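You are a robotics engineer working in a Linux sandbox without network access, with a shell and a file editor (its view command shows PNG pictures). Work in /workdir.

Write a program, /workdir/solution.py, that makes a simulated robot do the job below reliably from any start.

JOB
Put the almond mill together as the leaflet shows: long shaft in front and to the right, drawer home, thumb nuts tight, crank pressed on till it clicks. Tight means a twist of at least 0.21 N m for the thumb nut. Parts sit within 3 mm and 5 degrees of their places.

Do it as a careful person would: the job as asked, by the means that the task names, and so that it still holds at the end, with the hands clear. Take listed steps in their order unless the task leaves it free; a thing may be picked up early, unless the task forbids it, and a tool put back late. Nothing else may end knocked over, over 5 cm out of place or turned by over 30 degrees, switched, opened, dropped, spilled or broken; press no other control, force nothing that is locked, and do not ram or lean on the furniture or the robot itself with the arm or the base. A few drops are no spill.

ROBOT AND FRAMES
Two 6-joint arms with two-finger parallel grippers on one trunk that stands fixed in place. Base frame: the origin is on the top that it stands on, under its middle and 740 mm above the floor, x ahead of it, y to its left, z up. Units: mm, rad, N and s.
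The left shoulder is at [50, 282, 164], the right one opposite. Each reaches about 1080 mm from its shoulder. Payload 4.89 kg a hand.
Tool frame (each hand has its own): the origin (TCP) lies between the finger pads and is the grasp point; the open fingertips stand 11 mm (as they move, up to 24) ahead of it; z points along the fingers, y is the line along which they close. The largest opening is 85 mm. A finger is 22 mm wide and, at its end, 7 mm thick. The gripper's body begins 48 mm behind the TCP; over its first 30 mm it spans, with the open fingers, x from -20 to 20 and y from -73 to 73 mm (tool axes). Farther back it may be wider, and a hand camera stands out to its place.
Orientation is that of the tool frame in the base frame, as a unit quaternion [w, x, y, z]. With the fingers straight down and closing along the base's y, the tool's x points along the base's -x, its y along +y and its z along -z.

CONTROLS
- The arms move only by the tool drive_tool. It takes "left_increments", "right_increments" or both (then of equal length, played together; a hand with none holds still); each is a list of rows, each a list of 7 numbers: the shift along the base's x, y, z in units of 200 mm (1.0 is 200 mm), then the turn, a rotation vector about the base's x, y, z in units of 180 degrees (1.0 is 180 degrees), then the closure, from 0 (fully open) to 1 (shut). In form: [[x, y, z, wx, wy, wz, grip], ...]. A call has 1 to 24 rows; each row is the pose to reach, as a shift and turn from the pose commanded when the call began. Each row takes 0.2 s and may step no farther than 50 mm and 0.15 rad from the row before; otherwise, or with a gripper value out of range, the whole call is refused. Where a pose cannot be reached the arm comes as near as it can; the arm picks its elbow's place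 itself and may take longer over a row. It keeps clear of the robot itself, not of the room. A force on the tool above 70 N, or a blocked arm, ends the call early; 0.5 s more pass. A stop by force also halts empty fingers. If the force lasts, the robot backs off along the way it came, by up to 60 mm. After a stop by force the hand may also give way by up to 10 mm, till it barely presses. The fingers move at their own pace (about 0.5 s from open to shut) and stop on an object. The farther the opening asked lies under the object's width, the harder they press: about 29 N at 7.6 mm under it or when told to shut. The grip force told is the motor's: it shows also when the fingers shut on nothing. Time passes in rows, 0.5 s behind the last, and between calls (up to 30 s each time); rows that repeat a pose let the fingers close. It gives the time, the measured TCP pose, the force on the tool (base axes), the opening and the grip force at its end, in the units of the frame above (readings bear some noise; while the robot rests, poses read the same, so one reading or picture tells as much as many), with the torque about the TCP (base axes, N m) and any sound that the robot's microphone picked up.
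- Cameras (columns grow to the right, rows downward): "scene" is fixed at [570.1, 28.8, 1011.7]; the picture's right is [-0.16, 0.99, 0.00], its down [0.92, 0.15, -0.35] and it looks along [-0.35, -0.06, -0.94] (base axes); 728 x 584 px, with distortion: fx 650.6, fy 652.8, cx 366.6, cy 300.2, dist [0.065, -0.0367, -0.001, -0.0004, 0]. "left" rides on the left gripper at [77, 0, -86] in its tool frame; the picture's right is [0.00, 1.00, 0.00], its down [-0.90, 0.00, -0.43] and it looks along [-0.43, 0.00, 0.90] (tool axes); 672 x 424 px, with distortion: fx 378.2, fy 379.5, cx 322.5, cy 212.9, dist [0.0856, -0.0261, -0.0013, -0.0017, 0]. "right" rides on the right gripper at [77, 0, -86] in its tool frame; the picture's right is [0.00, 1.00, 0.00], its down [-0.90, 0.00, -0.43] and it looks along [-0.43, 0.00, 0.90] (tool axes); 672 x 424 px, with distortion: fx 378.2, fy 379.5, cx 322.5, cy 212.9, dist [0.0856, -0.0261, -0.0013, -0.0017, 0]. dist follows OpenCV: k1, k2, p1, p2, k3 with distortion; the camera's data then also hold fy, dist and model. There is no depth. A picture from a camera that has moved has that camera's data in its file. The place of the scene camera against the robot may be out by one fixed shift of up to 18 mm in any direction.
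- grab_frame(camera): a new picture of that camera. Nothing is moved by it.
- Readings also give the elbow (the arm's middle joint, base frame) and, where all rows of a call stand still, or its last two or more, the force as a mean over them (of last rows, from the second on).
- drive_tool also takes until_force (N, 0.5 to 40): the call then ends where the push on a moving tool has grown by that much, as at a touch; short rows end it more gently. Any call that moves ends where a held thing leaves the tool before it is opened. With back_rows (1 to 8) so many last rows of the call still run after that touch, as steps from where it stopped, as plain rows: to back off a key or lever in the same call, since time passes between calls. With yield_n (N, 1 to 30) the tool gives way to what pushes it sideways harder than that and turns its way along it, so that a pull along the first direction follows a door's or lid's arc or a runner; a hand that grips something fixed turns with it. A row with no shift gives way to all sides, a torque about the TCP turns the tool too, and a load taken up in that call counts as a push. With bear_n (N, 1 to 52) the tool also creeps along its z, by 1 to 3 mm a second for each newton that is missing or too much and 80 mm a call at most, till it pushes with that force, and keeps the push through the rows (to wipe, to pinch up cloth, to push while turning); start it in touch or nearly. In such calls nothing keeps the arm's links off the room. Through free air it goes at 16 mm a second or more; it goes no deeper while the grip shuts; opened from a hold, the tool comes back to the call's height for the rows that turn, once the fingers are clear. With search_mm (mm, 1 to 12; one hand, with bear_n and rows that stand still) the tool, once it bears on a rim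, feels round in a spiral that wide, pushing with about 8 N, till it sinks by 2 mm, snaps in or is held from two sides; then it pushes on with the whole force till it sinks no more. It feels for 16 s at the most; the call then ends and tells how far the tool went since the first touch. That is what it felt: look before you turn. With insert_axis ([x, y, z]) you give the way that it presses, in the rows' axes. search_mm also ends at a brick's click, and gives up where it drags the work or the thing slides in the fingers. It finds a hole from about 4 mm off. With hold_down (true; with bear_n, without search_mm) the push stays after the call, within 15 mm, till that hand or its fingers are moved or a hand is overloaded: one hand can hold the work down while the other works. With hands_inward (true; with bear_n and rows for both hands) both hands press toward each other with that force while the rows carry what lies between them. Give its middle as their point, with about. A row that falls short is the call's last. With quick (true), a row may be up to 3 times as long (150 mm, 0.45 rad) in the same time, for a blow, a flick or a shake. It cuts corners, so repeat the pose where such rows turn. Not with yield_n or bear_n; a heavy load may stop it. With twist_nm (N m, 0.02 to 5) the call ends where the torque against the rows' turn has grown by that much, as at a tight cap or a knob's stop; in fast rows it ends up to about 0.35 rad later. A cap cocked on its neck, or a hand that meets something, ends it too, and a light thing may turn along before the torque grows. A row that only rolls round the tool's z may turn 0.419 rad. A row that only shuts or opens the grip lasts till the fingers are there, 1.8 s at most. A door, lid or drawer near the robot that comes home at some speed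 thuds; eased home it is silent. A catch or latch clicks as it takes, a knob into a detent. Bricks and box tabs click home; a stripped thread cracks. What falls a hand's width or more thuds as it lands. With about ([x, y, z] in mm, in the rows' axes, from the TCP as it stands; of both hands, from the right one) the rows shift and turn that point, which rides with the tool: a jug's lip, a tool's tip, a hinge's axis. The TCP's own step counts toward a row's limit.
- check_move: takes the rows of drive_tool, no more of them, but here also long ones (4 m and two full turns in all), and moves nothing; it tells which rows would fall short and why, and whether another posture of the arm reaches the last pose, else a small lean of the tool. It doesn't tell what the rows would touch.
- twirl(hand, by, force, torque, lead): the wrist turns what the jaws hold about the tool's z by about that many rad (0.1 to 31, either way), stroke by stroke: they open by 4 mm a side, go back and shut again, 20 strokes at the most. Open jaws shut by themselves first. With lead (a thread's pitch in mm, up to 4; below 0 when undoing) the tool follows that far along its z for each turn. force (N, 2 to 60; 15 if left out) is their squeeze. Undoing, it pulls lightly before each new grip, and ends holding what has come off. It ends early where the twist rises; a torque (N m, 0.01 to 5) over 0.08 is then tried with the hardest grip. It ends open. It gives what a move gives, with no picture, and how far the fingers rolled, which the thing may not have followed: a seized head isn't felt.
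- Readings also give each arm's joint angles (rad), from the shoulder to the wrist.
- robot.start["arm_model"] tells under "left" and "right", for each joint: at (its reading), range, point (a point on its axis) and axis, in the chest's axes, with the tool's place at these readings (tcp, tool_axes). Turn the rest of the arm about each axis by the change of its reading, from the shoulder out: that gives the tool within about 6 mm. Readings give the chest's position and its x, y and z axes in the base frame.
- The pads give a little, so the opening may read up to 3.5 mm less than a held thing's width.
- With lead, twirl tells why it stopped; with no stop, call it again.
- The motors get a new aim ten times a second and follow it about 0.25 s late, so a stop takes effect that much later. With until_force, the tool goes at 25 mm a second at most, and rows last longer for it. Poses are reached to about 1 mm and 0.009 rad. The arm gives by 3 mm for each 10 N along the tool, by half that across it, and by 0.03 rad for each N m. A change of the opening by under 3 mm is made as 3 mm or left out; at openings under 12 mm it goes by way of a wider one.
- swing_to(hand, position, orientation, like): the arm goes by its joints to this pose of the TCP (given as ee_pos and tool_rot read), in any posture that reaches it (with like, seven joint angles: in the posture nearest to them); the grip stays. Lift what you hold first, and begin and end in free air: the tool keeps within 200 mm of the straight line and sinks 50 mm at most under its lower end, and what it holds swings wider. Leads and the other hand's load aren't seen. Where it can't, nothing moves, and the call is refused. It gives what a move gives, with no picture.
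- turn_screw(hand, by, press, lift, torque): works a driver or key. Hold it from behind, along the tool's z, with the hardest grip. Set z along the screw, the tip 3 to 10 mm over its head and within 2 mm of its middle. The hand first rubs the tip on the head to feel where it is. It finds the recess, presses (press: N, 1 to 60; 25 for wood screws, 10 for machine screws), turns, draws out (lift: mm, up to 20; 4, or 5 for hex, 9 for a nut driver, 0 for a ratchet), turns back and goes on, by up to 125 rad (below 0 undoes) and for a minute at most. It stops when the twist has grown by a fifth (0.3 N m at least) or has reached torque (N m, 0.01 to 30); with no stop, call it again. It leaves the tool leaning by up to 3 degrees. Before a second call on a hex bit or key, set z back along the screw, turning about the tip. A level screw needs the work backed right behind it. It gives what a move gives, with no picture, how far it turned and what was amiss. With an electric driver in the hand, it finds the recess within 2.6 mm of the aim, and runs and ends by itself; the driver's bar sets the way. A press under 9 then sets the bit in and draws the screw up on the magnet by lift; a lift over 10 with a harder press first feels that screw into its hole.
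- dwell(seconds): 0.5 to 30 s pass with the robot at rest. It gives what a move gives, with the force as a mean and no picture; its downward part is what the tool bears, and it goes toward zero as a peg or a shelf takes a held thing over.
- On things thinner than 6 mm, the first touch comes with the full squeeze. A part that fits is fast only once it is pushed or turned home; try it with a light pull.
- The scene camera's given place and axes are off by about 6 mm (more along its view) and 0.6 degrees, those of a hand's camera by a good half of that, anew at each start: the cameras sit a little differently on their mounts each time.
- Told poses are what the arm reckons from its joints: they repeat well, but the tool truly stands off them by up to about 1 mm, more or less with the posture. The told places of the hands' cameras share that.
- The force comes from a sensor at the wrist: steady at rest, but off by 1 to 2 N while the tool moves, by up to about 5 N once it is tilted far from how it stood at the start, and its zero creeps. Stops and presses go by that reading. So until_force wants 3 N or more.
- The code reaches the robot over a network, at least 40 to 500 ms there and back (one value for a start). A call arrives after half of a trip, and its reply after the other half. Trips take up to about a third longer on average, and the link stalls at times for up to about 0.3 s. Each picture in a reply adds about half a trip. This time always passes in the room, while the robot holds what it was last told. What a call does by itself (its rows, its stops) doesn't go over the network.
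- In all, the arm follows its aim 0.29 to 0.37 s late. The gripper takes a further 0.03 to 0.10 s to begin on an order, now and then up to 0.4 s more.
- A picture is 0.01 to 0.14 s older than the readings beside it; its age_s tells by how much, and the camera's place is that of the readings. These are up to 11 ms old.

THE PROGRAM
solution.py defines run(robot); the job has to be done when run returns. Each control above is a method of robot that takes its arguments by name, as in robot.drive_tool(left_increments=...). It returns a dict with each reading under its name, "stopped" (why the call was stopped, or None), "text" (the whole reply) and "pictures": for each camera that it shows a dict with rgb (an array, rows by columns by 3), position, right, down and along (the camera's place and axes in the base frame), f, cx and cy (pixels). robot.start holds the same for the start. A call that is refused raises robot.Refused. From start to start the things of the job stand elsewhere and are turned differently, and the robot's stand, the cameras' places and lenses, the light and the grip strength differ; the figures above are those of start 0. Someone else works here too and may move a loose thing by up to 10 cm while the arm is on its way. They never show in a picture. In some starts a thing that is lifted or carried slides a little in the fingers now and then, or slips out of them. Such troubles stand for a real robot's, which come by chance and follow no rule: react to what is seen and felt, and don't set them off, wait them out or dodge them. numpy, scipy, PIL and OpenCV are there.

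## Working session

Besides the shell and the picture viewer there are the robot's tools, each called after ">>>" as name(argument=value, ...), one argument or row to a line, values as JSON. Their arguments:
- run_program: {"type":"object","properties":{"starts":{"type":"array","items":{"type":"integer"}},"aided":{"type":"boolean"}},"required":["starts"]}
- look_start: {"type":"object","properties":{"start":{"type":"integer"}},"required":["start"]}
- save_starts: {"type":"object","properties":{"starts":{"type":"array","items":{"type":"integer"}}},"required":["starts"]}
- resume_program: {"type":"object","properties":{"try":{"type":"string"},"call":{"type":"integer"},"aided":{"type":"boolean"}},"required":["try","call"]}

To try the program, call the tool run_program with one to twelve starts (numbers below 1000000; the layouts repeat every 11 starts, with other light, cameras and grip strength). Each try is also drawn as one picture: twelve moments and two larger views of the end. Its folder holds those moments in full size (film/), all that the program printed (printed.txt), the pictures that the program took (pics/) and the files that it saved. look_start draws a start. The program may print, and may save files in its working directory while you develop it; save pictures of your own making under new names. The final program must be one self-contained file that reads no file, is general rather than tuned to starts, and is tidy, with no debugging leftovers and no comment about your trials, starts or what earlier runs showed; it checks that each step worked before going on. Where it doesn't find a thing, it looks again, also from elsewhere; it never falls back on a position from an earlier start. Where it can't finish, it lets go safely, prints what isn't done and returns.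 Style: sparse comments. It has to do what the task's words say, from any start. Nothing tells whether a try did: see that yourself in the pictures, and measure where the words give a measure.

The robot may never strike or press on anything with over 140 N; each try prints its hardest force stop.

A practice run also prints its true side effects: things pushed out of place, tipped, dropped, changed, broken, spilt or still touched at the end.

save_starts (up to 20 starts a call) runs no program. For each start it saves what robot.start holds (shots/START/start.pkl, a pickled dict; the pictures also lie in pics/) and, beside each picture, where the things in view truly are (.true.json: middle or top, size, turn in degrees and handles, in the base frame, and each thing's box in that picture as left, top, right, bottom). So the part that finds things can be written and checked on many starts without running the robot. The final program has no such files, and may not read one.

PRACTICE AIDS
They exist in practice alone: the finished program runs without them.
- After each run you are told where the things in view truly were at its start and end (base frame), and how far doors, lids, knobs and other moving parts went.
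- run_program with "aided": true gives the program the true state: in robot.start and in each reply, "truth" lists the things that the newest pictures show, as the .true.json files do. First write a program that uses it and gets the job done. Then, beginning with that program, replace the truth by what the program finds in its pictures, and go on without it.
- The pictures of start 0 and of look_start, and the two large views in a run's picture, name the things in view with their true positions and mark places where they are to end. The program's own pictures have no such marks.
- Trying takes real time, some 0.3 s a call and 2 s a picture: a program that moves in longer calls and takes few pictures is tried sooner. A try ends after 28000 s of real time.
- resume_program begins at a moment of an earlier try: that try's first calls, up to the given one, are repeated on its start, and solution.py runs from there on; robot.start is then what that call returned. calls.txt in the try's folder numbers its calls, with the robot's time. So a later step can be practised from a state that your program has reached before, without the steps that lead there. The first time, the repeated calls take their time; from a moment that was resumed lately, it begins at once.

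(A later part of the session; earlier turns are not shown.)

```bash
cd /workdir && ls runs/064_start117 runs/064_start117/film && cat src/f_plan.py
```

```text
runs/064_start117:
calls.txt
film
film.png
pics
printed.txt
solution.py

runs/064_start117/film:
00_0s.png
01_48s.png
02_79s.png
03_123s.png
04_188s.png
05_232s.png
06_345s.png
07_444s.png
08_609s.png
09_840s.png
10_943s.png
11_1070s.png
# ---------------------------------------------------------------- grasps and seats

NUT_Z, THREAD, NUT_WIDTH, DRAWER_GAP = 128.9, 6.4, 27.6, 19.5
BACK_OFF, LIFT, SPREAD, AMPLE, SCANT, SNUG = 60.0, 20.0, 14.0, 5.0, 1.0, 2.4
PICK_LEAN, LAY_LEAN, SEAT_LEAN = np.radians((76, 50, 91))
PARKS = ((330, 310, 330), (430, 400, 400), (350, 490, 440), (380, 180, 600))


def backed(tool):
    return [tool @ shift(-d * Z) for d in np.linspace(0, BACK_OFF, 4)]


def lean(tool):
    return np.arccos(np.clip(-tool[2, 2], -1, 1))


def tipping(pose):
    return PI - lean(pose)


class Grasp:
    """A pinch about a point of a part, tilted about the closing line from above; the tips go depth past the point."""

    def __init__(self, point, closing, tilt, width, depth, cost=0.0):
        z = apply(turn(tilt * closing), unit(np.cross(closing, np.cross(closing, Z if abs(closing[2]) < 0.99 else X))))
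        self.tool = frame(point + (depth - fingertip(width)) * z, np.cross(closing, z), closing, z)
        self.width, self.cost, self.seats = width, cost, []


class Step:
    """How a part goes in. In the mill's frame: its home, the seats at which it is let go, and its hover
    offset from them. There each finger opens by play, and can hope for no more room than ample.
    Spare grasps only serve to move it on the table. It may spin about its axis, if it has one."""

    def __init__(self, home, seats, hover, grasps, play, ample=AMPLE, spare=(), base='mill', axis=None, skew=0.07, near=6.0):
        self.home, self.seats, self.hover, self.grasps, self.near = home, seats, hover, grasps, near
        self.play, self.ample, self.spare, self.base, self.axis, self.skew = play, ample, list(spare), base, axis, skew
        for grasp in grasps:
            grasp.seats = sorted((s for s in seats if lean(s @ grasp.tool) < SEAT_LEAN), key=lambda s: lean(s @ grasp.tool))

    def takes(self, pose, slack=0.0):
        """Whether a pose in the mill's frame is home, give or take some slack."""
        if self.axis is None:
            angle = min(gap(pose, seat)[1] for seat in self.seats)
        else:
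            angle = min(norm((pose - seat)[:3, :3] @ self.axis) for seat in self.seats)
        off = (pose - self.home)[:3, 3]
        return norm(off) < SNUG + slack and off[2] < 0.75 * SNUG + slack and angle < self.skew


def tilts(most=180, step=10):
    return np.radians(np.arange(-most, min(most + 1, 180), step))


def both(axis):
    return axis, -axis


def drawer_step():
    ends = [Grasp(np.array([x, y, 41.4]), c, t, 3.4, 14, abs(x) / 20) for x in (0, -15, 15) for y in (50.1, -50.1)
            for c in both(Y) for t in tilts(15, 5)]
    walls = [Grasp(point + 41.4 * Z, c, t, 3.4, 14) for point in (-39 * X, 39 * X, 50.1 * Y)
             for c in both(unit(point)) for t in tilts(45, 15)]
    walls += [Grasp(np.array([x, y, 41.4]), c, t, 3.4, 14) for x in (-15, 15) for y in (50.1, -50.1)
              for c in both(Y) for t in tilts(60, 15)]
    sides = [Grasp(np.array([x, y, 20.7]), c, t, 41.4, 10, 1) for x, y in (*product((-35, 35), (-20, 20)), (0, 46))
             for c in both(Z) for t in tilts(step=15)]
    knob = [Grasp(np.array([0, -66, 24]), c, t, 16.6, 4, 3) for c in both(X) + both(Z) for t in tilts(step=15)]
    return Step(shift((0, 0.4, FLOOR)), [shift((0, -DRAWER_GAP, FLOOR))], 130 * Z, ends, 4.5, 2.5, walls + sides + knob)


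def roller_step(y, ends):
    home = shift((0, y, SHAFT_Z))
    round_about = [Grasp(0 * X, apply(turn(a * X), Y), t, 44, 4, 1) for a in tilts(step=20) for t in tilts(step=20)]
    return Step(home, [home @ yaw @ turn(t * X) for yaw in yaws(ends) for t in tilts(step=20)], 48 * Z,
                [Grasp(0 * X, c, t, 49.8, -9) for c in both(X) for t in tilts()], 3, 2.2, round_about, axis=X)


def hopper_step():
    home = shift(WALL_TOP * Z)
    walls = [Grasp(s * 43.5 * Y + 49 * Z, c, t, 3, 4) for s in (-1, 1) for c in both(Y) for t in tilts(30, 15)]
    ends = [Grasp(np.array([0, y, 49]), c, t, 56.2, 4, 1) for y in (-32, 32) for c in both(X) for t in tilts(step=15)]
    plate = [Grasp(np.array([x, 0, 1.5]), c, t, 60.2, 8, 2) for x in (-60, 0, 60) for c in both(Y) for t in tilts(step=15)]
    return Step(home, [home @ yaw for yaw in yaws(2)], 34 * Z,
                [Grasp(49 * Z, c, t, 56.2, 8) for c in both(X) for t in tilts(60)], 7, spare=walls + ends + plate)


def nut_grasp(closing, tilt=0.0, depth=3):
    return Grasp((12.5 if abs(tilt) < 2 else 8.5) * Z, closing, tilt, NUT_WIDTH, depth, (7 - depth) / 2)


def nut_step(x):
    home = shift((x, 0, NUT_Z))
    rim = [nut_grasp(yaw[:3, 0], t, depth) for yaw in yaws(24) for t in tilts(step=15) for depth in (7, 3)]
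    faces = [Grasp(NUT_HEIGHT / 2 * Z, c, t, NUT_HEIGHT, 3, 5) for c in both(Z) for t in tilts()]
    return Step(home, [shift(THREAD * Z) @ home @ yaw for yaw in yaws(12)], 25 * Z, rim, 5, spare=faces, axis=Z, skew=0.2, near=3)


def crank_step():
    """Held by the faces of its arm, so that the push does not rest on friction."""
    home = shift((90.3, -SLOT_Y, SHAFT_Z))
    arm = [Grasp(np.array([18.1, y, 0]), c, t, 5, 4.5 * np.cos(t) ** 2, (y - 23) / 2)
           for y in (23, 26, 30) for c in both(X) for t in tilts()]
    ends = [Grasp(np.array([x, y, 0]), c, t, width, 3, 1)
            for x, y, width in ((1, 0, 18), (42, 60.3, 16.6)) for c in both(Y) + both(Z) for t in tilts()]
    return Step(home, [home @ turn(t * X) for t in tilts(step=15)], 28 * X, arm, 4, 4, ends, 'long roller', X)


def lid_step():
    home = shift((WALL_TOP + HOPPER_HEIGHT - 6) * Z)
    knob = [Grasp(27 * Z, yaw[:3, 0], t, 18.4, 6) for yaw in yaws(24) for t in tilts(90, 15)]
    board = [Grasp(np.array([0, y, 9]), c, t, 60.4, 3) for y in (-33, 33) for c in both(X) for t in tilts()]
    return Step(home, [home @ yaw for yaw in yaws(2)], 22 * Z, knob, 7, spare=board, base='hopper', near=3)


STEPS = {'drawer': drawer_step(), 'long roller': roller_step(-SLOT_Y, 1), 'short roller': roller_step(SLOT_Y, 2),
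         'hopper': hopper_step(), 'first nut': nut_step(-STUD_X), 'second nut': nut_step(STUD_X),
         'crank': crank_step(), 'lid': lid_step()}


class Crew:
    """A working hand, with the other one parked."""

    def __init__(self, hand, idle, park, things):
        self.hand, self.idle, self.park, self.cost = hand, idle, idle.parked(park), 1.5 * (park != PARKS[0])
        self.space = Space(hand.side, things, reach(idle.side, self.park))

    def strain(self, pose):
        return self.cost + norm(pose[:2, 3] - shoulder(self.hand.side)[:2]) / 200


def all_crews(hands, things):
    return [Crew(hand, idle, park, things) for park in PARKS for hand, idle in (hands, hands[::-1])]


class Move:
    """A part's way from where it lies to a seat in the mill's frame, or else to a spot on the table."""

    def __init__(self, cost=np.inf, room=0.0, crew=None, grasp=None, seat=None, spot=None):
        self.cost, self.room, self.crew, self.grasp, self.seat, self.spot = cost, room, crew, grasp, seat, spot


class Planner:
    """Chooses the hand, the grasp and the way for one part."""

    def __init__(self, name, poses, hands, tried):
        self.name, self.kind, self.step, self.mill = name, KINDS[name], STEPS[name], poses['mill']
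        self.things = [(KINDS[other].shape, pose) for other, pose in poses.items() if other != name]
        self.crews, self.tried, self.known, self.hard = all_crews(hands, self.things), tried, {}, set()

    def once(self, question, pose, *details):
        """The answer to a question about a pose, worked out only once."""
        key = question, (pose.round(2) + 0.0).tobytes(), details
            self.known[key] = question(pose, *details)

    def room_for_fingers(self, pose, grasp):
        points = apply(pose @ grasp.tool, carried(grasp.width + SPREAD))
        return nearness(points, self.things + POST + [(self.kind.shape, pose)], np.minimum(points[:, 2] - ROOM[0, 2], AMPLE)).min()

    def room_to_pick(self, pose, crew, grasp):
        tool, room = pose @ grasp.tool, self.once(self.room_for_fingers, pose, grasp)
        if room > SCANT:
            room = crew.space.room(backed(tool), carried(grasp.width + SPREAD), [(self.kind.shape, pose)])
        if room > SCANT:
            rises = (crew.space.room([tool, shift(height * Z) @ tool], carried(grasp.width)) for height in (LIFT, LIFT / 2))
            full = next(rises)
            room = min(room, full if full > 1.5 * SCANT else min(next(rises), 1.5 * SCANT))
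        return min(room, AMPLE)

    def room_to_seat(self, tool, crew, width):
        points, placed = carried(width + 2 * self.step.play), self.mill @ tool
        room = crew.space.room([placed], points)
        if room > SCANT:
            way = [self.mill @ shift(share * self.step.hover) @ tool for share in np.linspace(0, 1, 6)]
            room = crew.space.room(way + backed(placed), points)
        return room

    def seating(self, crew, grasp, limit):
        """The best seat for a grasp among those that cost less than a limit, and its cost."""
        best = None
        for seat in grasp.seats:
            cost = 2 * lean(seat @ grasp.tool)
            room = self.once(self.room_to_seat, seat @ grasp.tool, crew, grasp.width) if cost < limit else 0
            cost += 3 * max(self.step.ample - room, 0)
            if room > SCANT and cost < limit:
                best, limit = seat, cost
        return best, limit

    def ranked(self, pose, crews, grasps):
        """Pairs of crew and grasp, the cheapest first; those like one that was tried here cost more, after two they are out."""
        tried = [(hand, tool) for hand, at, tool in self.tried if gap(at, pose)[0] < 10]
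        pairs = []
        for grasp, crew in product((grasp for grasp in grasps if lean(pose @ grasp.tool) < PICK_LEAN), crews):
            tool = pose @ grasp.tool
            tries = sum(hand is crew.hand and gap(tool, other)[1] < 0.6 for hand, other in tried)
            if tries < 2:
                pairs.append((grasp.cost + 2 * lean(tool) + crew.strain(pose) + 6 * tries, crew, grasp))
        return sorted(pairs, key=lambda p: p[0])

    def direct(self, pose, crew_count=None):
        best = Move()
        for cost, crew, grasp in self.ranked(pose, self.crews[:crew_count], [g for g in self.step.grasps if g.seats]):
            if cost > best.cost - 1:
                break
            room = self.room_to_pick(pose, crew, grasp)
            cost += 2 * (AMPLE - room)
            seat, extra = self.seating(crew, grasp, best.cost - cost) if room > SCANT else (None, 0)
            if seat is not None:
                best = Move(cost + extra, room, crew, grasp, seat)
        return best

    def places(self, pose, hand):
        """Open parts of the table between the robot and the farthest part, those near a hand and a pose first."""
        farthest = max(at[0, 3] for shape, at in self.things if shape.radius < 200)
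        grid = np.array(list(product(np.arange(20, farthest + 1, 15), np.arange(-330, 331, 15), [10])))
        room = nearness(grid, self.things + POST, np.min([norm((grid - shoulder(s))[:, :2], axis=1) for s in INWARD], axis=0) - 140)
        far = norm(grid - pose[:3, 3], axis=1) + norm(grid - shoulder(hand.side), axis=1)
        chosen = []
        for k in np.argsort(far / 8 - np.minimum(room, 90)):
            if room[k] > 30 and all(norm(grid[k] - c) > 45 for c in chosen):
                chosen.append(grid[k] * (1, 1, 0))
        return chosen[:12]

    def is_free(self, spot):
        return nearness(apply(spot, self.kind.points), self.things + POST, 12).min() > 10

    def spots(self, rest, tool, places):
        """Free poses on the table for a part held at some tool pose, tipped from a rest as far as the hand needs it."""
        way = turn(unit(np.cross((rest @ tool)[:3, 2], -Z)) * max(lean(rest @ tool) - LAY_LEAN, 0)) @ rest
        way = shift(-np.r_[apply(way, self.kind.shape.middle)[:2], self.kind.shape.lowest(way)]) @ way
        spots = (shift(place) @ yaw @ way for place in places for yaw in yaws(8))
        return (spot for spot in spots if self.once(self.is_free, spot))

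    def landing(self, pose, crew, grasp, room, choosy):
        """Another spot for a part; if choosy, one from which it goes in or where it lies much more upright."""
        for rest in (np.eye(4), pose)[:1 + (tipping(pose) > 0.3)]:
            tipped = lean(rest @ grasp.tool) > LAY_LEAN + 0.01
            for spot in self.spots(rest, grasp.tool, self.once(self.places, pose, crew.hand)):
                if tipped and tipping(spot) > max(tipping(pose) - 1.5, 0.2):
                    break
                key = spot.round(1).tobytes()
                if (key in self.hard if choosy else gap(spot, pose)[0] < 60) or self.room_to_pick(spot, crew, grasp) < room:
                    continue
                if tipped or not choosy or self.direct(spot, 2).room > AMPLE / 2:
                    return spot
                self.hard.add(key)
        return None

    def detour(self, pose, least, choosy):
        """A move with more than the least room, to a better spot on the table."""
        best = Move()
        for cost, crew, grasp in self.ranked(pose, self.crews, self.step.grasps + self.step.spare):
            if cost > best.cost - 1:
                break
            room = self.room_to_pick(pose, crew, grasp)
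            cost += 2 * (AMPLE - room)
            if room > least and cost < best.cost:
                spot = self.landing(pose, crew, grasp, min(room, AMPLE / 2), choosy)
                best = best if spot is None else Move(cost, room, crew, grasp, spot=spot)
        return best

    def plan(self, pose):
        """The best move; it has no crew if no hand has room to take the part."""
        direct = self.direct(pose)
        move = self.detour(pose, direct.room + SCANT, True) if direct.room < 2 else direct
        return move if move.crew else direct if direct.crew else self.detour(pose, SCANT, False)

    def ways_out(self, pose):
        """Shifts by which a part can slide without meeting anything or falling, those into the open first."""
        points, middle = apply(shift(3 * Z) @ pose, self.kind.points), apply(pose, self.kind.shape.middle)
        foot, things, found = np.r_[middle[:2], self.kind.shape.lowest(pose) - 1.5], self.things + POST, []
        for way in (yaw[:3, 0] for yaw in yaws(16)):
            for offset in np.arange(5, 51, 5)[:, None] * way:
                there, falls = middle + offset, foot[2] > 12 and above((foot + offset + 8 * way)[None], self.things)[0] > 2
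                if falls or there[0] < min(middle[0], 0) or nearness(points + offset, things, 5).min() < -1.5:
                    break
                found.append((nearness(np.array([there, there + 30 * Z]), things + COLLARS, 60).sum(), offset))
        return [offset for _, offset in sorted(found, key=lambda f: -f[0])]

    def drags(self, pose):
        """Pairs of tool poses between which the shut fingers, just behind a part's top, would slide it into the open."""
        skin, fingers = apply(pose, self.kind.shape.skin(3)), Gripper.at(0).fingers.corners
        crest = skin[skin[:, 2] > skin[:, 2].max() - 1]
        tops = np.r_[[crest.mean(0)], crest]
        top = tops[np.argmin(norm(tops - tops[0], axis=1) + 10 * self.kind.shape.distance(apply(inv(pose), tops)))]
        for offset, tilt, bearing, roll in product(self.ways_out(pose)[:1], np.radians((15, 35, 55)), yaws(8), yaws(4)):
            way = bearing @ turn(tilt * Y) @ roll @ DOWN
            corners = apply(way, fingers)
            start = shift(top + 5 * Z - 4 * unit(offset) - corners[corners[:, 2] < corners[:, 2].min() + 0.5].mean(0)) @ way
            yield [start, shift(offset) @ start]
```

```bash
cd /workdir && cat src/h_job.py
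```

```text
# ---------------------------------------------------------------- the job

TRIES, TIGHT, SWING, STROKES, NUT_OPENING = 12, 0.25, 0.95, 50, 35.0


class Job(Scout):

    def open_at(self, hand, tool, width):
        """Goes to a pose with the narrower of the two openings, and then sets the new one."""
        if width < hand.width - 3:
            self.grip(hand, width)
        self.travel(hand, tool)
        if width > hand.width + 2:
            self.grip(hand, width)

    def release(self, hand, play):
        hand.part = None
        self.grip(hand, min(hand.width + 2 * play, OPEN))
        self.line(hand, hand.tool @ shift(-BACK_OFF * Z), 10)

    def touch(self, hand, tool, step, force):
        """Goes to a pose unless something is felt first; returns how far short the tool stopped."""
        way = unit(tool[:3, 3] - hand.tool[:3, 3])
        self.line(hand, tool, step, until_force=force)
        return (tool - hand.tool)[:3, 3] @ way

    def glance(self, hand, name, spread, spans):
        """A loose part's pose in a new picture, and its support; None if it is gone, unchanged if it is hidden."""
        shape, view, things = KINDS[name].shape, self.view(hand), self.things(name)
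        pose, support = fit(shape, self.poses[name], [view], things, spread, spans)
        log('glance', name, round(hand.width, 1), (pose - self.poses[name])[:3, 3], round(np.degrees(gap(pose, self.poses[name])[1]), 1), round(support, 2))
        if not view.shows(shape, self.poses[name], things):
            return self.poses[name], SURE
        return pose if support > SURE else None, support

    def pick(self, name, move):
        """Takes hold of a part; gives False if it does not lie quite where the move was planned for."""
        hand, grasp, planned = move.crew.hand, move.grasp, self.poses[name]
        self.tried.append((hand, planned, planned @ grasp.tool))
        self.park(move.crew.idle, move.crew.park)
        self.open_at(hand, backed(planned @ grasp.tool)[-1], grasp.width + SPREAD)
        pose, _ = self.glance(hand, name, (10, 10, 1, 1e-4, 1e-4, 0.2), (9, 5, 3, 2))
        if pose is None:
            raise Failed(f'the {name} is not where it was')
        self.poses[name], tool = pose, pose @ grasp.tool
        if gap(tool, planned @ grasp.tool)[0] > 6 or gap(pose, planned)[1] > 0.1:
            self.tried.pop()
            return False
        self.line(hand, backed(tool)[-1])
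        self.retreat = hand, hand.tool
        if self.touch(hand, tool, 4, 8) > 2 or gap(hand.tool, tool)[0] > 3:
            raise Failed(f'the hand did not get round the {name}')
        self.grip(hand, 0)
        held, hand.support = self.glance(hand, name, (4, 4, 0.4, 1e-4, 1e-4, 0.1), (14, 9, 5, 3, 2, 2))
        if abs(hand.width - grasp.width) > min(4, grasp.width / 2) or held is None or gap(held, pose)[0] > 5:
            if hand.width > 1:
                self.grip(hand, hand.width + SPREAD)
            raise Failed(f'the fingers missed the {name}')
        hand.part, hand.hold, hand.span = name, inv(hand.tool) @ held, hand.width
        self.origin, self.retreat = held, None
        self.lift(hand)
        return True

    def lift(self, hand):
        """Raises the held part off the table; if it has no room above, it is drawn aside at half the height."""
        space, points = self.space(hand), carried(hand.width, hand.part, hand.hold)
        low, offsets = shift(LIFT / 2 * Z) @ hand.tool, [LIFT / 2 * Z] + [1.5 * LIFT * yaw[:3, 0] for yaw in yaws(12)]
        ways = [[shift(offset / 2) @ low, shift(offset) @ low] for offset in offsets]
        way = ways[0] if space.room(ways[0], points) > 0 else max(ways, key=lambda way: space.room(way, points))
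        log(*(('lift aside', (way[-1] - low)[:3, 3]) if way is not ways[0] else ()))
        self.drive(hand, [blend(hand.tool, low, 0.5), low] + way)

    def check_hold(self, hand, view):
        """Follows the held part if it has slid or swung in the fingers."""
        name, pinch = hand.part, hand.tool @ shift((fingertip(hand.width) - 6) * Z)
        pose, support = follow(KINDS[name].shape, self.poses[name], pinch, view, self.things(name), hand.support)
        log('  held', (inv(pinch) @ pose @ inv(self.poses[name]) @ pinch)[:3, 3], np.degrees(rotvec(inv(pinch) @ pose @ inv(self.poses[name]) @ pinch)), round(hand.support, 2), round(support, 2))
        moved = gap(pose, self.poses[name])
        if support > 0.3 and np.any(np.greater(moved, (0.5, 0.008))):
            self.poses[name], hand.hold = pose, inv(hand.tool) @ pose
        if support < max(0.3, 0.68 * hand.support) or moved[1] > 0.4:
            raise Failed(f'the {name} does not sit right in the fingers')
        hand.support = support

    def set_down(self, hand, spot):
        name, tool = hand.part, spot @ inv(hand.hold)
        self.travel(hand, shift(2 * LIFT * Z) @ tool)
        self.touch(hand, shift(-4 * Z) @ tool, 2, 5)
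        self.release(hand, SPREAD / 2)
        self.poses[name] = spot

    def put_back(self, hand):
        """Sets the held part down where it came from, or else on any free spot."""
        planner, tool = Planner(hand.part, self.poses, self.hands, []), inv(hand.hold)
        places, space = planner.places(self.origin, hand), self.space(hand)
        empty, loaded = carried(hand.width + SPREAD), carried(hand.width, hand.part, hand.hold)
        was = [self.origin] if self.origin[2, 3] < 35 else []
        for spot in chain(was, *(planner.spots(rest, tool, places) for rest in was + [np.eye(4)])):
            over = [shift(height * Z) @ spot @ tool for height in (LIFT, 2 * LIFT)]
            if lean(spot @ tool) < PICK_LEAN and space.room(backed(spot @ tool), empty) > 0 and space.room(over, loaded) > 0:
                try:
                    return self.set_down(hand, spot)
                except NoWay:
                    continue
        raise NoWay(f'there is no place for the {hand.part}')

    def frame_of(self, name, views):
        """The mill's frame as it follows from the thing that a part sits on, seen in these pictures."""
        base, mill = STEPS[name].base, self.poses['mill']
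        seen, support = fit(KINDS['mill'].shape, mill, views, self.things('mill'), (2, 2, 1, 0.003, 0.003, 0.006), (6, 3, 2, 2))
        log('  mill', (seen - mill)[:3, 3], round(support, 2))
        seen = seen if support > 0.3 else mill
        if base != 'mill':
            home = seen @ STEPS[base].home
            pose, support = fit(KINDS[base].shape, home, views, self.things(base), (1, 1, 0.5, 1e-4, 0.003, 0.008), (4, 3, 2, 2), seen)
            log('  base', (inv(home) @ pose)[:3, 3], np.degrees(rotvec(inv(home) @ pose)), round(support, 2))
            seen = pose @ inv(STEPS[base].home) if support > 0.3 else seen
        return seen

    def line_up(self, hand, seat):
        """Hovers the held part over its seat, judged with both in one picture; returns the mill's frame."""
        for _ in range(4):
            view = self.view(hand)
            self.check_hold(hand, view)
            mill = self.frame_of(hand.part, [view])
            tool = mill @ shift(STEPS[hand.part].hover) @ seat @ inv(hand.hold)
            settled = gap(hand.tool @ hand.hold, tool @ hand.hold)[0] < 0.8
            if self.space(hand).room([tool, mill @ seat @ inv(hand.hold)], carried(hand.width)) < -1.5:
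                raise Failed(f'the {hand.part} has slid too far in the fingers')
            self.line(hand, tool, 10)
            if settled:
                break
        return mill

    def feed(self, hand, goal, way):
        """Brings the held part to its goal by touch; returns how far short it stays."""
        tool = goal @ inv(hand.hold)
        far = gap(hand.tool, tool)[0]
        if self.touch(hand, shift(-4 * way) @ tool, max(2, far / 35), 6) < 1.5:
            self.touch(hand, shift(3 * way) @ tool, 1, 5)
        return (tool - hand.tool)[:3, 3] @ way

    def feel_round(self, hand, goal, way, force):
        """Lets a part that is caught on a rim find its way in; returns how far short it stays."""
        self.drive(hand, [hand.tool] * 2, bear_n=force, search_mm=3, insert_axis=way.tolist())
        return (goal - hand.tool @ hand.hold)[:3, 3] @ way

    def press(self, hand, way):
        """Pushes in small steps, then eases off; tells whether the part clicked home."""
        start, slack = hand.tool, hand.force
        for pushed in np.arange(1.5, 18, 1.5):
            self.drive(hand, [shift(1.5 * way) @ hand.tool])
            push, gone = (slack - hand.force) @ way, (hand.tool - start)[:3, 3] @ way
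            log('  press', pushed, round(push, 1), round(gone, 1), hand.force, hand.torque, hand.width, self.reply.get('heard'))
            clicked = any(word in str(self.reply.get('heard')) for word in ('snap', 'click'))
            if clicked or push > 35 or gone > 7:
                break
        self.drive(hand, [shift((gone - pushed) * way) @ hand.tool])
        return clicked

    def seat(self, hand, seat):
        name, step = hand.part, STEPS[hand.part]
        self.travel(hand, self.poses['mill'] @ shift(step.hover) @ seat @ inv(hand.hold))
        for _ in range(3):
            mill = self.line_up(hand, seat)
            goal, way = mill @ seat, -mill[:3, :3] @ unit(step.hover)
            self.retreat = hand, hand.tool
            short = self.feed(hand, goal, way)
            if short > 3:
                short = self.feel_round(hand, goal, way, 10)
            log('seat', name, 'short', round(short, 1), (inv(goal) @ hand.tool @ hand.hold)[:3, 3], hand.force)
            there = -5 < short < step.near and gap(hand.tool @ hand.hold, goal)[0] < 6.5
            if there and (name != 'crank' or self.press(hand, way)):
                self.retreat = None
                self.release(hand, step.play)
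                self.poses[name] = self.poses['mill'] @ seat
                return
            self.back_out()
        raise Failed(f'the {name} does not go in')

    def back_out(self):
        if self.retreat:
            (hand, tool), self.retreat = self.retreat, None
            self.line(hand, tool, 5)

    def choose(self, runs, width, *but):
        """Of several runs of tool poses, the one that leaves a hand the most room."""
        crews = all_crews(self.hands, self.things(*but))
        rated = [(2 * min(crew.space.room(backed(run[0]) + run, carried(width)), AMPLE), crew, run) for crew in crews for run in runs]
        room, crew, run = max(rated, key=lambda r: r[0] - r[1].strain(r[2][0]) - np.dot(gap(r[1].hand.tool, r[2][0]), (0.005, 0.33)),
                              default=(-1, None, None))
        log('choose', crew and crew.hand.side, room / 2)
        if room < 0:
            raise NoWay('no hand has room')
        self.park(crew.idle, crew.park)
        self.open_at(crew.hand, backed(run[0])[-1], width)
        self.retreat = crew.hand, crew.hand.tool
        return crew.hand, run

    def push_drawer(self):
        """Pushes the drawer home with shut fingers, by its back wall or by its knob."""
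        drawer, home = self.poses['drawer'], self.poses['mill'] @ STEPS['drawer'].home
        runs = [[at @ Grasp(np.array([0, y, z]), c, 0, 0, 12).tool for at, y in ((drawer, touch - 9), (home, touch))]
                for touch, z in ((35.6, 41.4), (-84.8, 28)) for c in both(Y)]
        hand, (start, end) = self.choose(runs, 0, 'drawer')
        if self.touch(hand, start, 4, 6) > 2:
            raise Failed('the fingers did not get to the drawer')
        self.touch(hand, shift(6 * home[:3, 1]) @ end, 1.5, 5)
        log('drawer pushed', (hand.tool - end)[:3, 3], hand.force)
        self.line(hand, shift(-5 * home[:3, 1]) @ hand.tool)
        self.line(hand, shift(BACK_OFF * Z) @ hand.tool, 10)
        self.retreat, self.poses['drawer'] = None, home
        return hand

    def drag(self, name, runs):
        """Slides a part that no hand can take into the open, under the shut fingertips."""
        hand, (start, end) = self.choose(runs, 0, name)
        offset = (end - start)[:3, 3]
        log('drag', name, offset, round(np.degrees(lean(start))))
        if self.touch(hand, start, 4, 6) > 2:
            raise Failed(f'the fingers did not get to the {name}')
        self.touch(hand, shift(-10 * Z) @ start, 1, 4)
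        self.drive(hand, [shift(share * offset - 1.2 * Z) @ hand.tool for share in np.linspace(0, 1, 14)])
        log('dragged', hand.force, (hand.tool - end)[:3, 3])
        self.poses[name], self.retreat = shift(offset) @ self.poses[name], None
        self.line(hand, shift(5 * Z) @ hand.tool)
        self.line(hand, backed(hand.tool)[-1], 10)
        self.find_again(name)
        return hand

    def rolls(self, hand, angle):
        return [hand.tool @ turn(a * Z) for a in np.linspace(0, angle, int(abs(angle) / 0.4) + 2)[1:]]

    def regrip(self, hand, start):
        """Rolls back and takes a new grip on the nut, giving way to the side force of the last one.

        Returns the torque with open fingers, since the grip alone already twists the nut.
        """
        pushed = hand.force
        self.grip(hand, NUT_OPENING)
        back = self.rolls(hand, rotvec(inv(hand.tool) @ start)[2])
        self.drive(hand, back + [shift(np.clip(0.1 * (pushed - hand.force), -1, 1) * (1, 1, 0)) @ back[-1]])
        slack = hand.torque
        self.grip(hand, 0)
        if abs(hand.width - NUT_WIDTH) > 4:
            self.grip(hand, NUT_OPENING)
            raise Failed('the fingers missed the nut')
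        return slack

    def pull_tight(self, hand, slack):
        """Turns on in small steps, each read at rest; tells whether the twist got high enough."""
        most = 0
        for _ in range(12):
            self.drive(hand, self.rolls(hand, 0.05))
            most = max(most, (slack - hand.torque) @ hand.tool[:3, 2])
            log('  pull', round((slack - hand.torque) @ hand.tool[:3, 2], 2), 'zero', round(-slack @ hand.tool[:3, 2], 2), hand.force)
            if most > 1.25 * TIGHT:
                break
        return most > TIGHT

    def tighten(self, name):
        """Runs a nut down in strokes that keep the fingers clear of the hopper, then pulls it tight."""
        home = self.poses['mill'] @ STEPS[name].home
        sweeps = [[home @ nut_grasp(c).tool @ turn(a * Z) for a in (0, -SWING, SWING)] for c in both(Y)]
        hand, (tool, *_) = self.choose(sweeps, NUT_OPENING, name)
        tool = self.frame_of(name, [self.view(hand)]) @ inv(self.poses['mill']) @ tool
        self.line(hand, backed(tool)[-1])
        if self.touch(hand, tool, 4, 8) > 2:
            raise Failed(f'the hand did not get round the {name}')
        stiff = False
        for _ in range(STROKES):
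            slack = self.regrip(hand, tool @ turn(-SWING * Z))
            if stiff and self.pull_tight(hand, slack):
                self.grip(hand, NUT_OPENING)
                self.back_out()
                self.poses[name] = home
                return hand
            stiff = not stiff and (self.drive(hand, self.rolls(hand, 2 * SWING), twist_nm=TIGHT / 2) is not None
                                   or (slack - hand.torque) @ tool[:3, 2] > TIGHT / 2)
            log('  stroke', stiff, round(hand.width, 1), round((slack - hand.torque) @ tool[:3, 2], 2), 'zero', round(-slack @ tool[:3, 2], 2), hand.force, (inv(tool) @ hand.tool)[:3, 3])
        self.grip(hand, NUT_OPENING)
        raise Failed(f'the {name} does not get tight')

    def fasten(self, name):
        """What a part needs after it is let go; returns the hand that did it, if any."""
        if name == 'drawer':
            return self.push_drawer()
        return self.tighten(name) if 'nut' in name else None

    def measure(self, name, views):
        """Where a part that has been put in sits in the mill's frame, and the support for that."""
        mill, axis = self.poses['mill'], STEPS[name].axis
        swings = np.arange(0, 2 * PI, PI / 12) if name == 'crank' else [0]
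        spread = np.r_[3, 3, 3, 0.08 - 0.0799 * (axis if axis is not None and name != 'crank' else np.zeros(3))]
        fits = [fit(KINDS[name].shape, self.poses[name] @ turn(a * X), views, self.things(name), spread, (12, 9, 5, 3, 2, 2), mill)
                for a in swings]
        pose, support = max(fits, key=lambda f: f[1])
        return inv(mill) @ pose, support

    def sits_right(self, name, hand):
        """Checks a part from three sides or more, each camera placed by what the part sits on."""
        views = []
        for view in chain([self.view(hand)], self.sights(apply(self.poses[name], KINDS[name].shape.middle), 2)):
            view.camera = self.poses['mill'] @ inv(self.frame_of(name, [view])) @ view.camera
            views.append(view)
            if len(views) > 2:
                pose, support = self.measure(name, views)
                log('check', name, (pose - STEPS[name].home)[:3, 3], np.degrees(rotvec(inv(self.poses[name]) @ self.poses['mill'] @ pose)), round(support, 2))
                if support > SURE and STEPS[name].takes(pose):
                    return True
                if support > SURE and len(views) > 3:
                    self.poses[name] = self.poses['mill'] @ pose
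                    return False
        raise Failed(f'the {name} is not in its place')

    def is_in(self, name):
        step = STEPS[name]
        return step.takes(inv(self.poses['mill']) @ self.poses[name], gap(step.seats[0], step.home)[0])

    def bring(self, name):
        """One move of a part toward its seat; returns the hand that made it."""
        planner = Planner(name, self.poses, self.hands, self.tried)
        move = planner.plan(self.poses[name])
        if not move.crew:
            self.tried.clear()
            return self.drag(name, list(planner.drags(self.poses[name])))
        hand = move.crew.hand
        log('plan', name, hand.side, move.crew.park[:3, 3], 'room', round(move.room, 1), 'lean', round(np.degrees(lean(self.poses[name] @ move.grasp.tool))),
            ('spot', move.spot[:2, 3], round(np.degrees(tipping(move.spot)))) if move.seat is None else round(np.degrees(lean(move.seat @ move.grasp.tool))))
        if self.pick(name, move):
            if move.seat is None:
                self.set_down(hand, move.spot)
                self.find_again(name)
            else:
                self.seat(hand, move.seat)
        return hand

    def let_go(self):
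        """Draws back from whatever was begun, and sets a held part down."""
        self.back_out()
        for hand in self.hands:
            if hand.part:
                self.put_back(hand)

    def install(self, name):
        hand, unsure = self.hands[0], False
        for _ in range(TRIES):
            try:
                if unsure:
                    self.let_go()
                    self.find_again(name)
                    unsure = False
                if not self.is_in(name):
                    hand = self.bring(name)
                if self.is_in(name):
                    hand = self.fasten(name) or hand
                    if self.sits_right(name, hand):
                        self.done.append(name)
                        return
            except Lost:
                raise
            except Failed as trouble:
                print(f'Trying again: {trouble}.')
                unsure = True
        raise Failed(f'the {name} could not be put in')

    def leave(self):
        """Lets go of whatever is held and takes both hands clear."""
        for act, *details in [(self.let_go,)] + [(self.park, hand) for hand in self.hands]:
            try:
                act(*details)
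            except Exception as trouble:
                print(f'While leaving: {trouble}.')


def run(robot):
    job = Job(robot)
    try:
        job.survey()
        for name in STEPS:
            job.install(name)
    except Exception as trouble:
        log(__import__('traceback').format_exc())
        print(f'Stopped: {trouble}.')
    job.leave()
    missing = [name for name in STEPS if name not in job.done]
    print(f'Not done: {", ".join(missing)}.' if missing else 'The almond mill is together.')
```

View /workdir/runs/064_start117/film/11_1070s.png

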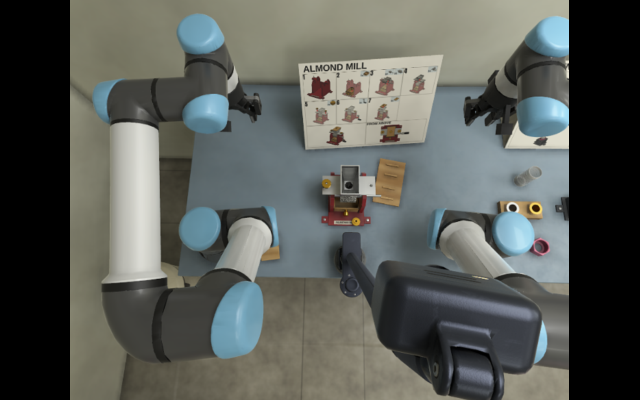

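```bash
cd /workdir && cat dev/plan_fall.py; cat src/b_parts.py; sed -n 280,330p runs/064_start117/calls.txt | cut -c1-220
```

```text
import sys; sys.path.insert(0,'/workdir/dev')
from plan_rand import *
from scipy.optimize import minimize
prog.log=lambda *a: None
def topple(shape,R):
    """nearest stable rest of a rotated shape"""
    P=shape.skin(4); com=P.mean(0); P=P-com; d=R[:3,:3].T@-Z
    for step in (.03,.01,.003):
        for _ in range(200):
            a=unit(np.cross(d,[.3,.5,.81])); b=np.cross(d,a); ang=np.arange(24)*PI/12
            D=unit(d+step*(np.cos(ang)[:,None]*a+np.sin(ang)[:,None]*b)); h=(P@D.T).max(0)
            if h.min()>=(P@d).max()-1e-4: break
            d=D[h.argmin()]
    v=R[:3,:3]@d; ax=np.cross(v,-Z); T=turn(unit(ax)*np.arctan2(norm(ax),-v[2]))@R if norm(ax)>1e-9 else R
    T=T.copy(); T[:3,3]=0
    return shift(-np.r_[apply(T,shape.middle)[:2],shape.lowest(T)])@T
def solve(name,W):
    o=''
    for k in range(5):
        pl=Planner(name,W,hands,[]); m=pl.plan(W[name]); m.pose=W[name]
        if not m.crew:
            runs=list(pl.drags(W[name])); rated=[(min(c.space.room(backed(r[0])+r,carried(0)),5),r) for c in pl.crews[:8] for r in runs]
            room,r=max(rated,key=lambda x:x[0],default=(-1,None))
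            if room<0: return False,o+f'NONE {len(runs)} {room:.1f}'
            off=(r[1]-r[0])[:3,3]; o+=f'drag {off[:2].round()} r{room:.1f} t{np.degrees(lean(r[0])):.0f} | '; W[name]=shift(off)@W[name]; continue
        o+=desc(m)+f' w{m.grasp.width:.0f} | '
        if m.seat is not None: return True,o
        W[name]=shift(apply(m.spot,KINDS[name].shape.middle)*(1,1,0))@topple(KINDS[name].shape,m.spot)
    return False,o+'LOOP'
def fallen(W,name,rng):
    kind=KINDS[name]; others=[(KINDS[n].shape,p) for n,p in W.items() if n!=name]+POST+[(arm_shape(s,np.array([0,0,1.5,1.5,1.5,0])),np.eye(4)) for s in INWARD]
    nut='nut' in name
    R=turn(rng.normal(size=3)*3) if rng.random()<(.8 if nut else .35) else turn(rotvec(W[name]))
    rest=turn(rng.uniform(-PI,PI)*Z)@topple(kind.shape,R); P=kind.shape.skin(6)
    def gapof(pose): Q=apply(pose,P); return min(sh.distance(apply(inv(p),Q)).min() for sh,p in others)
    for _ in range(300):
        at=(W[name][:3,3]+rng.uniform(0,1)*(W['mill'][:3,3]-W[name][:3,3]))*(1,1,0)+rng.normal(0,25,3)*(1,1,0)
        if gapof(shift(at)@rest)>0.5: break
    else: return None
    a=rng.uniform(0,2*PI); d=np.array([np.cos(a),np.sin(a),0])
    for _ in range(int(rng.exponential(100 if nut or 'roller' in name else 30)/2)):
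        if gapof(shift(at+2*d)@rest)<0.3 or at[0]<-30 or abs(at[1])>400 or at[0]>420: break
        at=at+2*d
    return shift(at)@rest,gapof(shift(at)@rest)
if __name__=='__main__':
    names=eval(sys.argv[3]); T0=time.time(); n=0; bad=0
    seeds=eval(sys.argv[1]) 
    for seed in seeds:
        if time.time()-T0>float(sys.argv[2]): break
        rng=np.random.default_rng(seed); s=int(rng.integers(11)); name=names[seed%len(names)]; W,_=stage(s,name); f=fallen(W,name,rng)
        if f is None: continue
        W[name]=pose=f[0]; n+=1; t=time.time(); ok,o=solve(name,W); bad+=not ok
        if not ok or time.time()-t>40 or len(sys.argv)>4: print(seed,'layout',s,name,apply(pose,KINDS[name].shape.middle).round(),'z',pose[:3,2].round(1),'gap %.0f'%f[1],o,'%.0fs'%(time.time()-t),flush=True)
    print('cases',n,'bad',bad,'last',seed)
# ---------------------------------------------------------------- the things

FLOOR, WALL_TOP, SLOT_Y, SHAFT_Z, STUD_X, STUD_TOP = 8.0, 124.7, 23.0, 98.1, 68.0, 146.0
PLATE, HOPPER_HEIGHT, NUT_HEIGHT, SHAFT_END = 3.0, 56.0, 16.6, 103.6
KNOB = Shape([Rod('brass', (0, -52, 24), (0, -60, 24), 4.3, ()), Rod('brass', (0, -60, 24), (0, -72, 24), 8.3, ())])
LONG_END = Shape([Rod('steel', 64 * X, SHAFT_END * X, 3.8, (1,))], step=3)


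def mill_shape():
    solids = [box('red', (-60, 60), (-96.8, 59.8), (0, FLOOR)), box('red', (-43.1, 43.1), (52.2, 56), (FLOOR, 68.8))]
    for s in (-1, 1):
        wall = (s * 43.1, s * 54.9)
        middle = [(k * y, z) for k in (-1, 1) for y, z in ((17.9, 94.1), (17.9, 123.2), (16.4, WALL_TOP))]
        solids += [box('red', wall, (-55.7, 55.7), (FLOOR, 94.1)), slab('red', wall, middle),
                   box('red', (s * 54.9, s * 80.9), (-11.9, 11.9), (114, WALL_TOP)),
                   Rod('steel', (s * STUD_X, 0, WALL_TOP), (s * STUD_X, 0, STUD_TOP), 3.05, (0,))]
        for k, tab in ((-1, -80.2), (1, 42.6)):
            horn = ((28, 94.1), (55.7, 94.1), (40.1, WALL_TOP), (29.5, WALL_TOP), (28, 123.2))
            solids += [slab('red', wall, [(k * y, z) for y, z in horn]),
                       box('red', (s * 60, s * 82.1), (tab - 11.8, tab + 11.8), (0, 3.7)),
                       Rod('steel', (s * 72.1, tab, 3.7), (s * 72.1, tab, 7.1), 4.9, (1,))]
    return Shape(solids, step=5)


def drawer_shape():
    solids = [box('wood', (-37.2, 37.2), (-48.4, 48.4), (0, 4.5)), *KNOB.solids]
    for s in (-1, 1):
        solids += [box('wood', (-40.8, 40.8), (s * 48.4, s * 51.8), (0, 41.4)),
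                   box('wood', (s * 37.2, s * 40.8), (-48.4, 48.4), (0, 41.4))]
    return Shape(solids)


def roller_shape(end):
    return Shape([Rod('stone', -24.9 * X, 24.9 * X, 22),
                  Rod('steel', -41.7 * X, -24.9 * X, 7, (0,)), Rod('steel', 24.9 * X, 41.7 * X, 7, (1,)),
                  Rod('steel', -57.8 * X, -41.7 * X, 3.8, (0,)), Rod('steel', 41.7 * X, end * X, 3.8, (1,))], step=3)


def hopper_shape():
    funnel = [(i * x, j * y, z) for i in (-1, 1) for j in (-1, 1) for x, y, z in ((16.5, 16.5, PLATE), (28.1, 45.1, 41.8))]
    solids = [box('steel', (-81.1, 81.1), (-30.1, 30.1), (0, PLATE)), Hull('steel', funnel)]
    for s in (-1, 1):
        solids += [box('steel', (s * 25, s * 28.1), (-45.1, 45.1), (41.8, 55.8)),
                   box('steel', (-25, 25), (s * 42, s * 45.1), (41.8, 55.8))]
    return Shape(solids, [((s * STUD_X, 0, PLATE), Z, 3.8) for s in (-1, 1)])


def nut_shape():
    return Shape([Rod('brass', 6.3 * Z, NUT_HEIGHT * Z, 13.6), Rod('brass', 0 * Z, 6.3 * Z, 6.8, (0,))],
                 [(height * Z, Z, 3.05) for height in (0, NUT_HEIGHT)], step=3)


def crank_shape():
    """Origin at the socket's mouth, the arm along y."""
    return Shape([Rod('steel', 0 * X, 21.2 * X, 9), box('steel', (15.6, 20.6), (0, 66.6), (-6.5, 6.5)),
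                  Rod('black', (26, 60.3, 0), (59, 60.3, 0), 8.3, (1,))], [(0 * X, X, 4.6)], step=3)


def lid_shape():
    return Shape([box('wood', (-30.2, 30.2), (-47.2, 47.2), (6, 11.6)), box('wood', (-24, 24), (-41, 41), (0, 6)),
                  Rod('brass', 11.6 * Z, 18 * Z, 5.2, ()), Rod('brass', 18 * Z, 34 * Z, 9.2, ())])


class Rest:
    """A way in which a shape lies on the table, tipped by a rotation vector; it looks the same after a turn by period."""

    def __init__(self, shape, period=2 * PI, tip=0 * X, clear=0.0):
        self.pose, self.period = shift((clear - shape.lowest(turn(tip))) * Z) @ turn(tip), period
        self.faces, self.around = shape.plan(self.pose, 48)


class Kind:
    """A sort of thing: its shape, and its rests with the usual one first."""

    def __init__(self, shape, *rests):
        self.shape, self.points = shape, shape.skin(15)
        self.rests = [Rest(shape, *rest) for rest in rests or [()]]


def leaflet_kind():
    """Only its foot stands out, as the wall behind has the same colour; so its face is given some extra room."""
    kind = Kind(Shape([slab('paper', (-210, 210), ((-96, 0), (96, 0), (52, 280), (42, 280), (-96, 35)))], step=12))
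    row = np.linspace(-198, 198, 17)
    inside = [(x, -88) for x in row] + list(product((-198, 198), range(-88, -50, 8)))
    outside = [(x, -108) for x in row] + list(product((-226, 226), range(-96, -58, 8)))
    kind.rests[0].faces = {'paper': np.array([(x, y, 1.8 * (y + 96)) for x, y in inside])}
    kind.rests[0].around = np.array([(x, y, 0.0) for x, y in outside])
    return kind


NUT = Kind(nut_shape(), (0,), (0, PI * X), (2 * PI, 0.73 * X), (2 * PI, PI / 2 * X))
KINDS = {
    'mill': Kind(mill_shape()),
    'drawer': Kind(drawer_shape(), (), (2 * PI, PI / 2 * Y), (2 * PI, -PI / 2 * Y)),
    'long roller': Kind(roller_shape(SHAFT_END)),
    'short roller': Kind(roller_shape(57.8), (PI, 0 * X, 8), (PI,)),
    'roller rest': Kind(Shape([box('wood', (-45, 45), (-80, 80), (0, 7.5))], step=5), (PI,)),
    'hopper': Kind(hopper_shape(), (PI,), (2 * PI, 1.226 * X), (PI, PI * X), (2 * PI, 2.357 * Y)),
    'lid': Kind(lid_shape(), (PI,), (2 * PI, 2.326 * Y), (2 * PI, 2.61 * X), (PI, PI * X)),
    'crank': Kind(crank_shape(), (), (2 * PI, PI * X), (2 * PI, (-0.41, -1.516, 0))),
    'first nut': NUT,
    'second nut': NUT,
    'leaflet': leaflet_kind(),
}
POST = [(Shape([Rod('robot', 0 * Z, 52 * Z, 51), Rod('robot', 52 * Z, 86 * Z, 45),
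                box('robot', (-120, 71), (-29, 29), (86, 104))]), np.eye(4)),
        (Shape([Rod('robot', (-2, 0, 100), (-155, 0, 780), 18)]), np.eye(4)),
        (Shape([box('robot', (-190, -60), (-50, 50), (780, 920))]), np.eye(4))]


280 599.0 s drive_tool
281 599.9 s drive_tool
282 601.5 s drive_tool
283 604.8 s drive_tool
284 604.9 s grab_frame
285 609.1 s drive_tool
286 612.7 s drive_tool
287 612.8 s grab_frame
288 617.4 s drive_tool
289 617.4 s grab_frame
290 622.6 s drive_tool
291 633.5 s drive_tool
292 634.6 s drive_tool
293 634.6 s grab_frame
294 635.6 s drive_tool
295 639.3 s drive_tool
296 640.5 s drive_tool
297 640.5 s grab_frame
298 642.1 s drive_tool
299 649.7 s drive_tool
300 652.7 s drive_tool
301 652.8 s grab_frame
302 656.7 s drive_tool
303 656.8 s grab_frame
304 662.7 s drive_tool
305 664.6 s drive_tool
306 664.7 s grab_frame
307 672.3 s drive_tool
308 672.4 s grab_frame
309 677.6 s drive_tool
310 677.7 s grab_frame
311 681.3 s drive_tool
312 681.4 s grab_frame
313 692.5 s drive_tool
314 692.5 s grab_frame
315 697.7 s drive_tool
316 697.8 s grab_frame
317 702.2 s drive_tool
318 702.2 s grab_frame
319 710.6 s drive_tool
320 710.7 s grab_frame
321 715.9 s drive_tool
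322 716.0 s grab_frame
323 719.6 s drive_tool
324 719.7 s grab_frame
325 730.5 s drive_tool
326 730.5 s grab_frame
327 735.8 s drive_tool
328 735.8 s grab_frame
329 740.3 s drive_tool
330 740.3 s grab_frame
```

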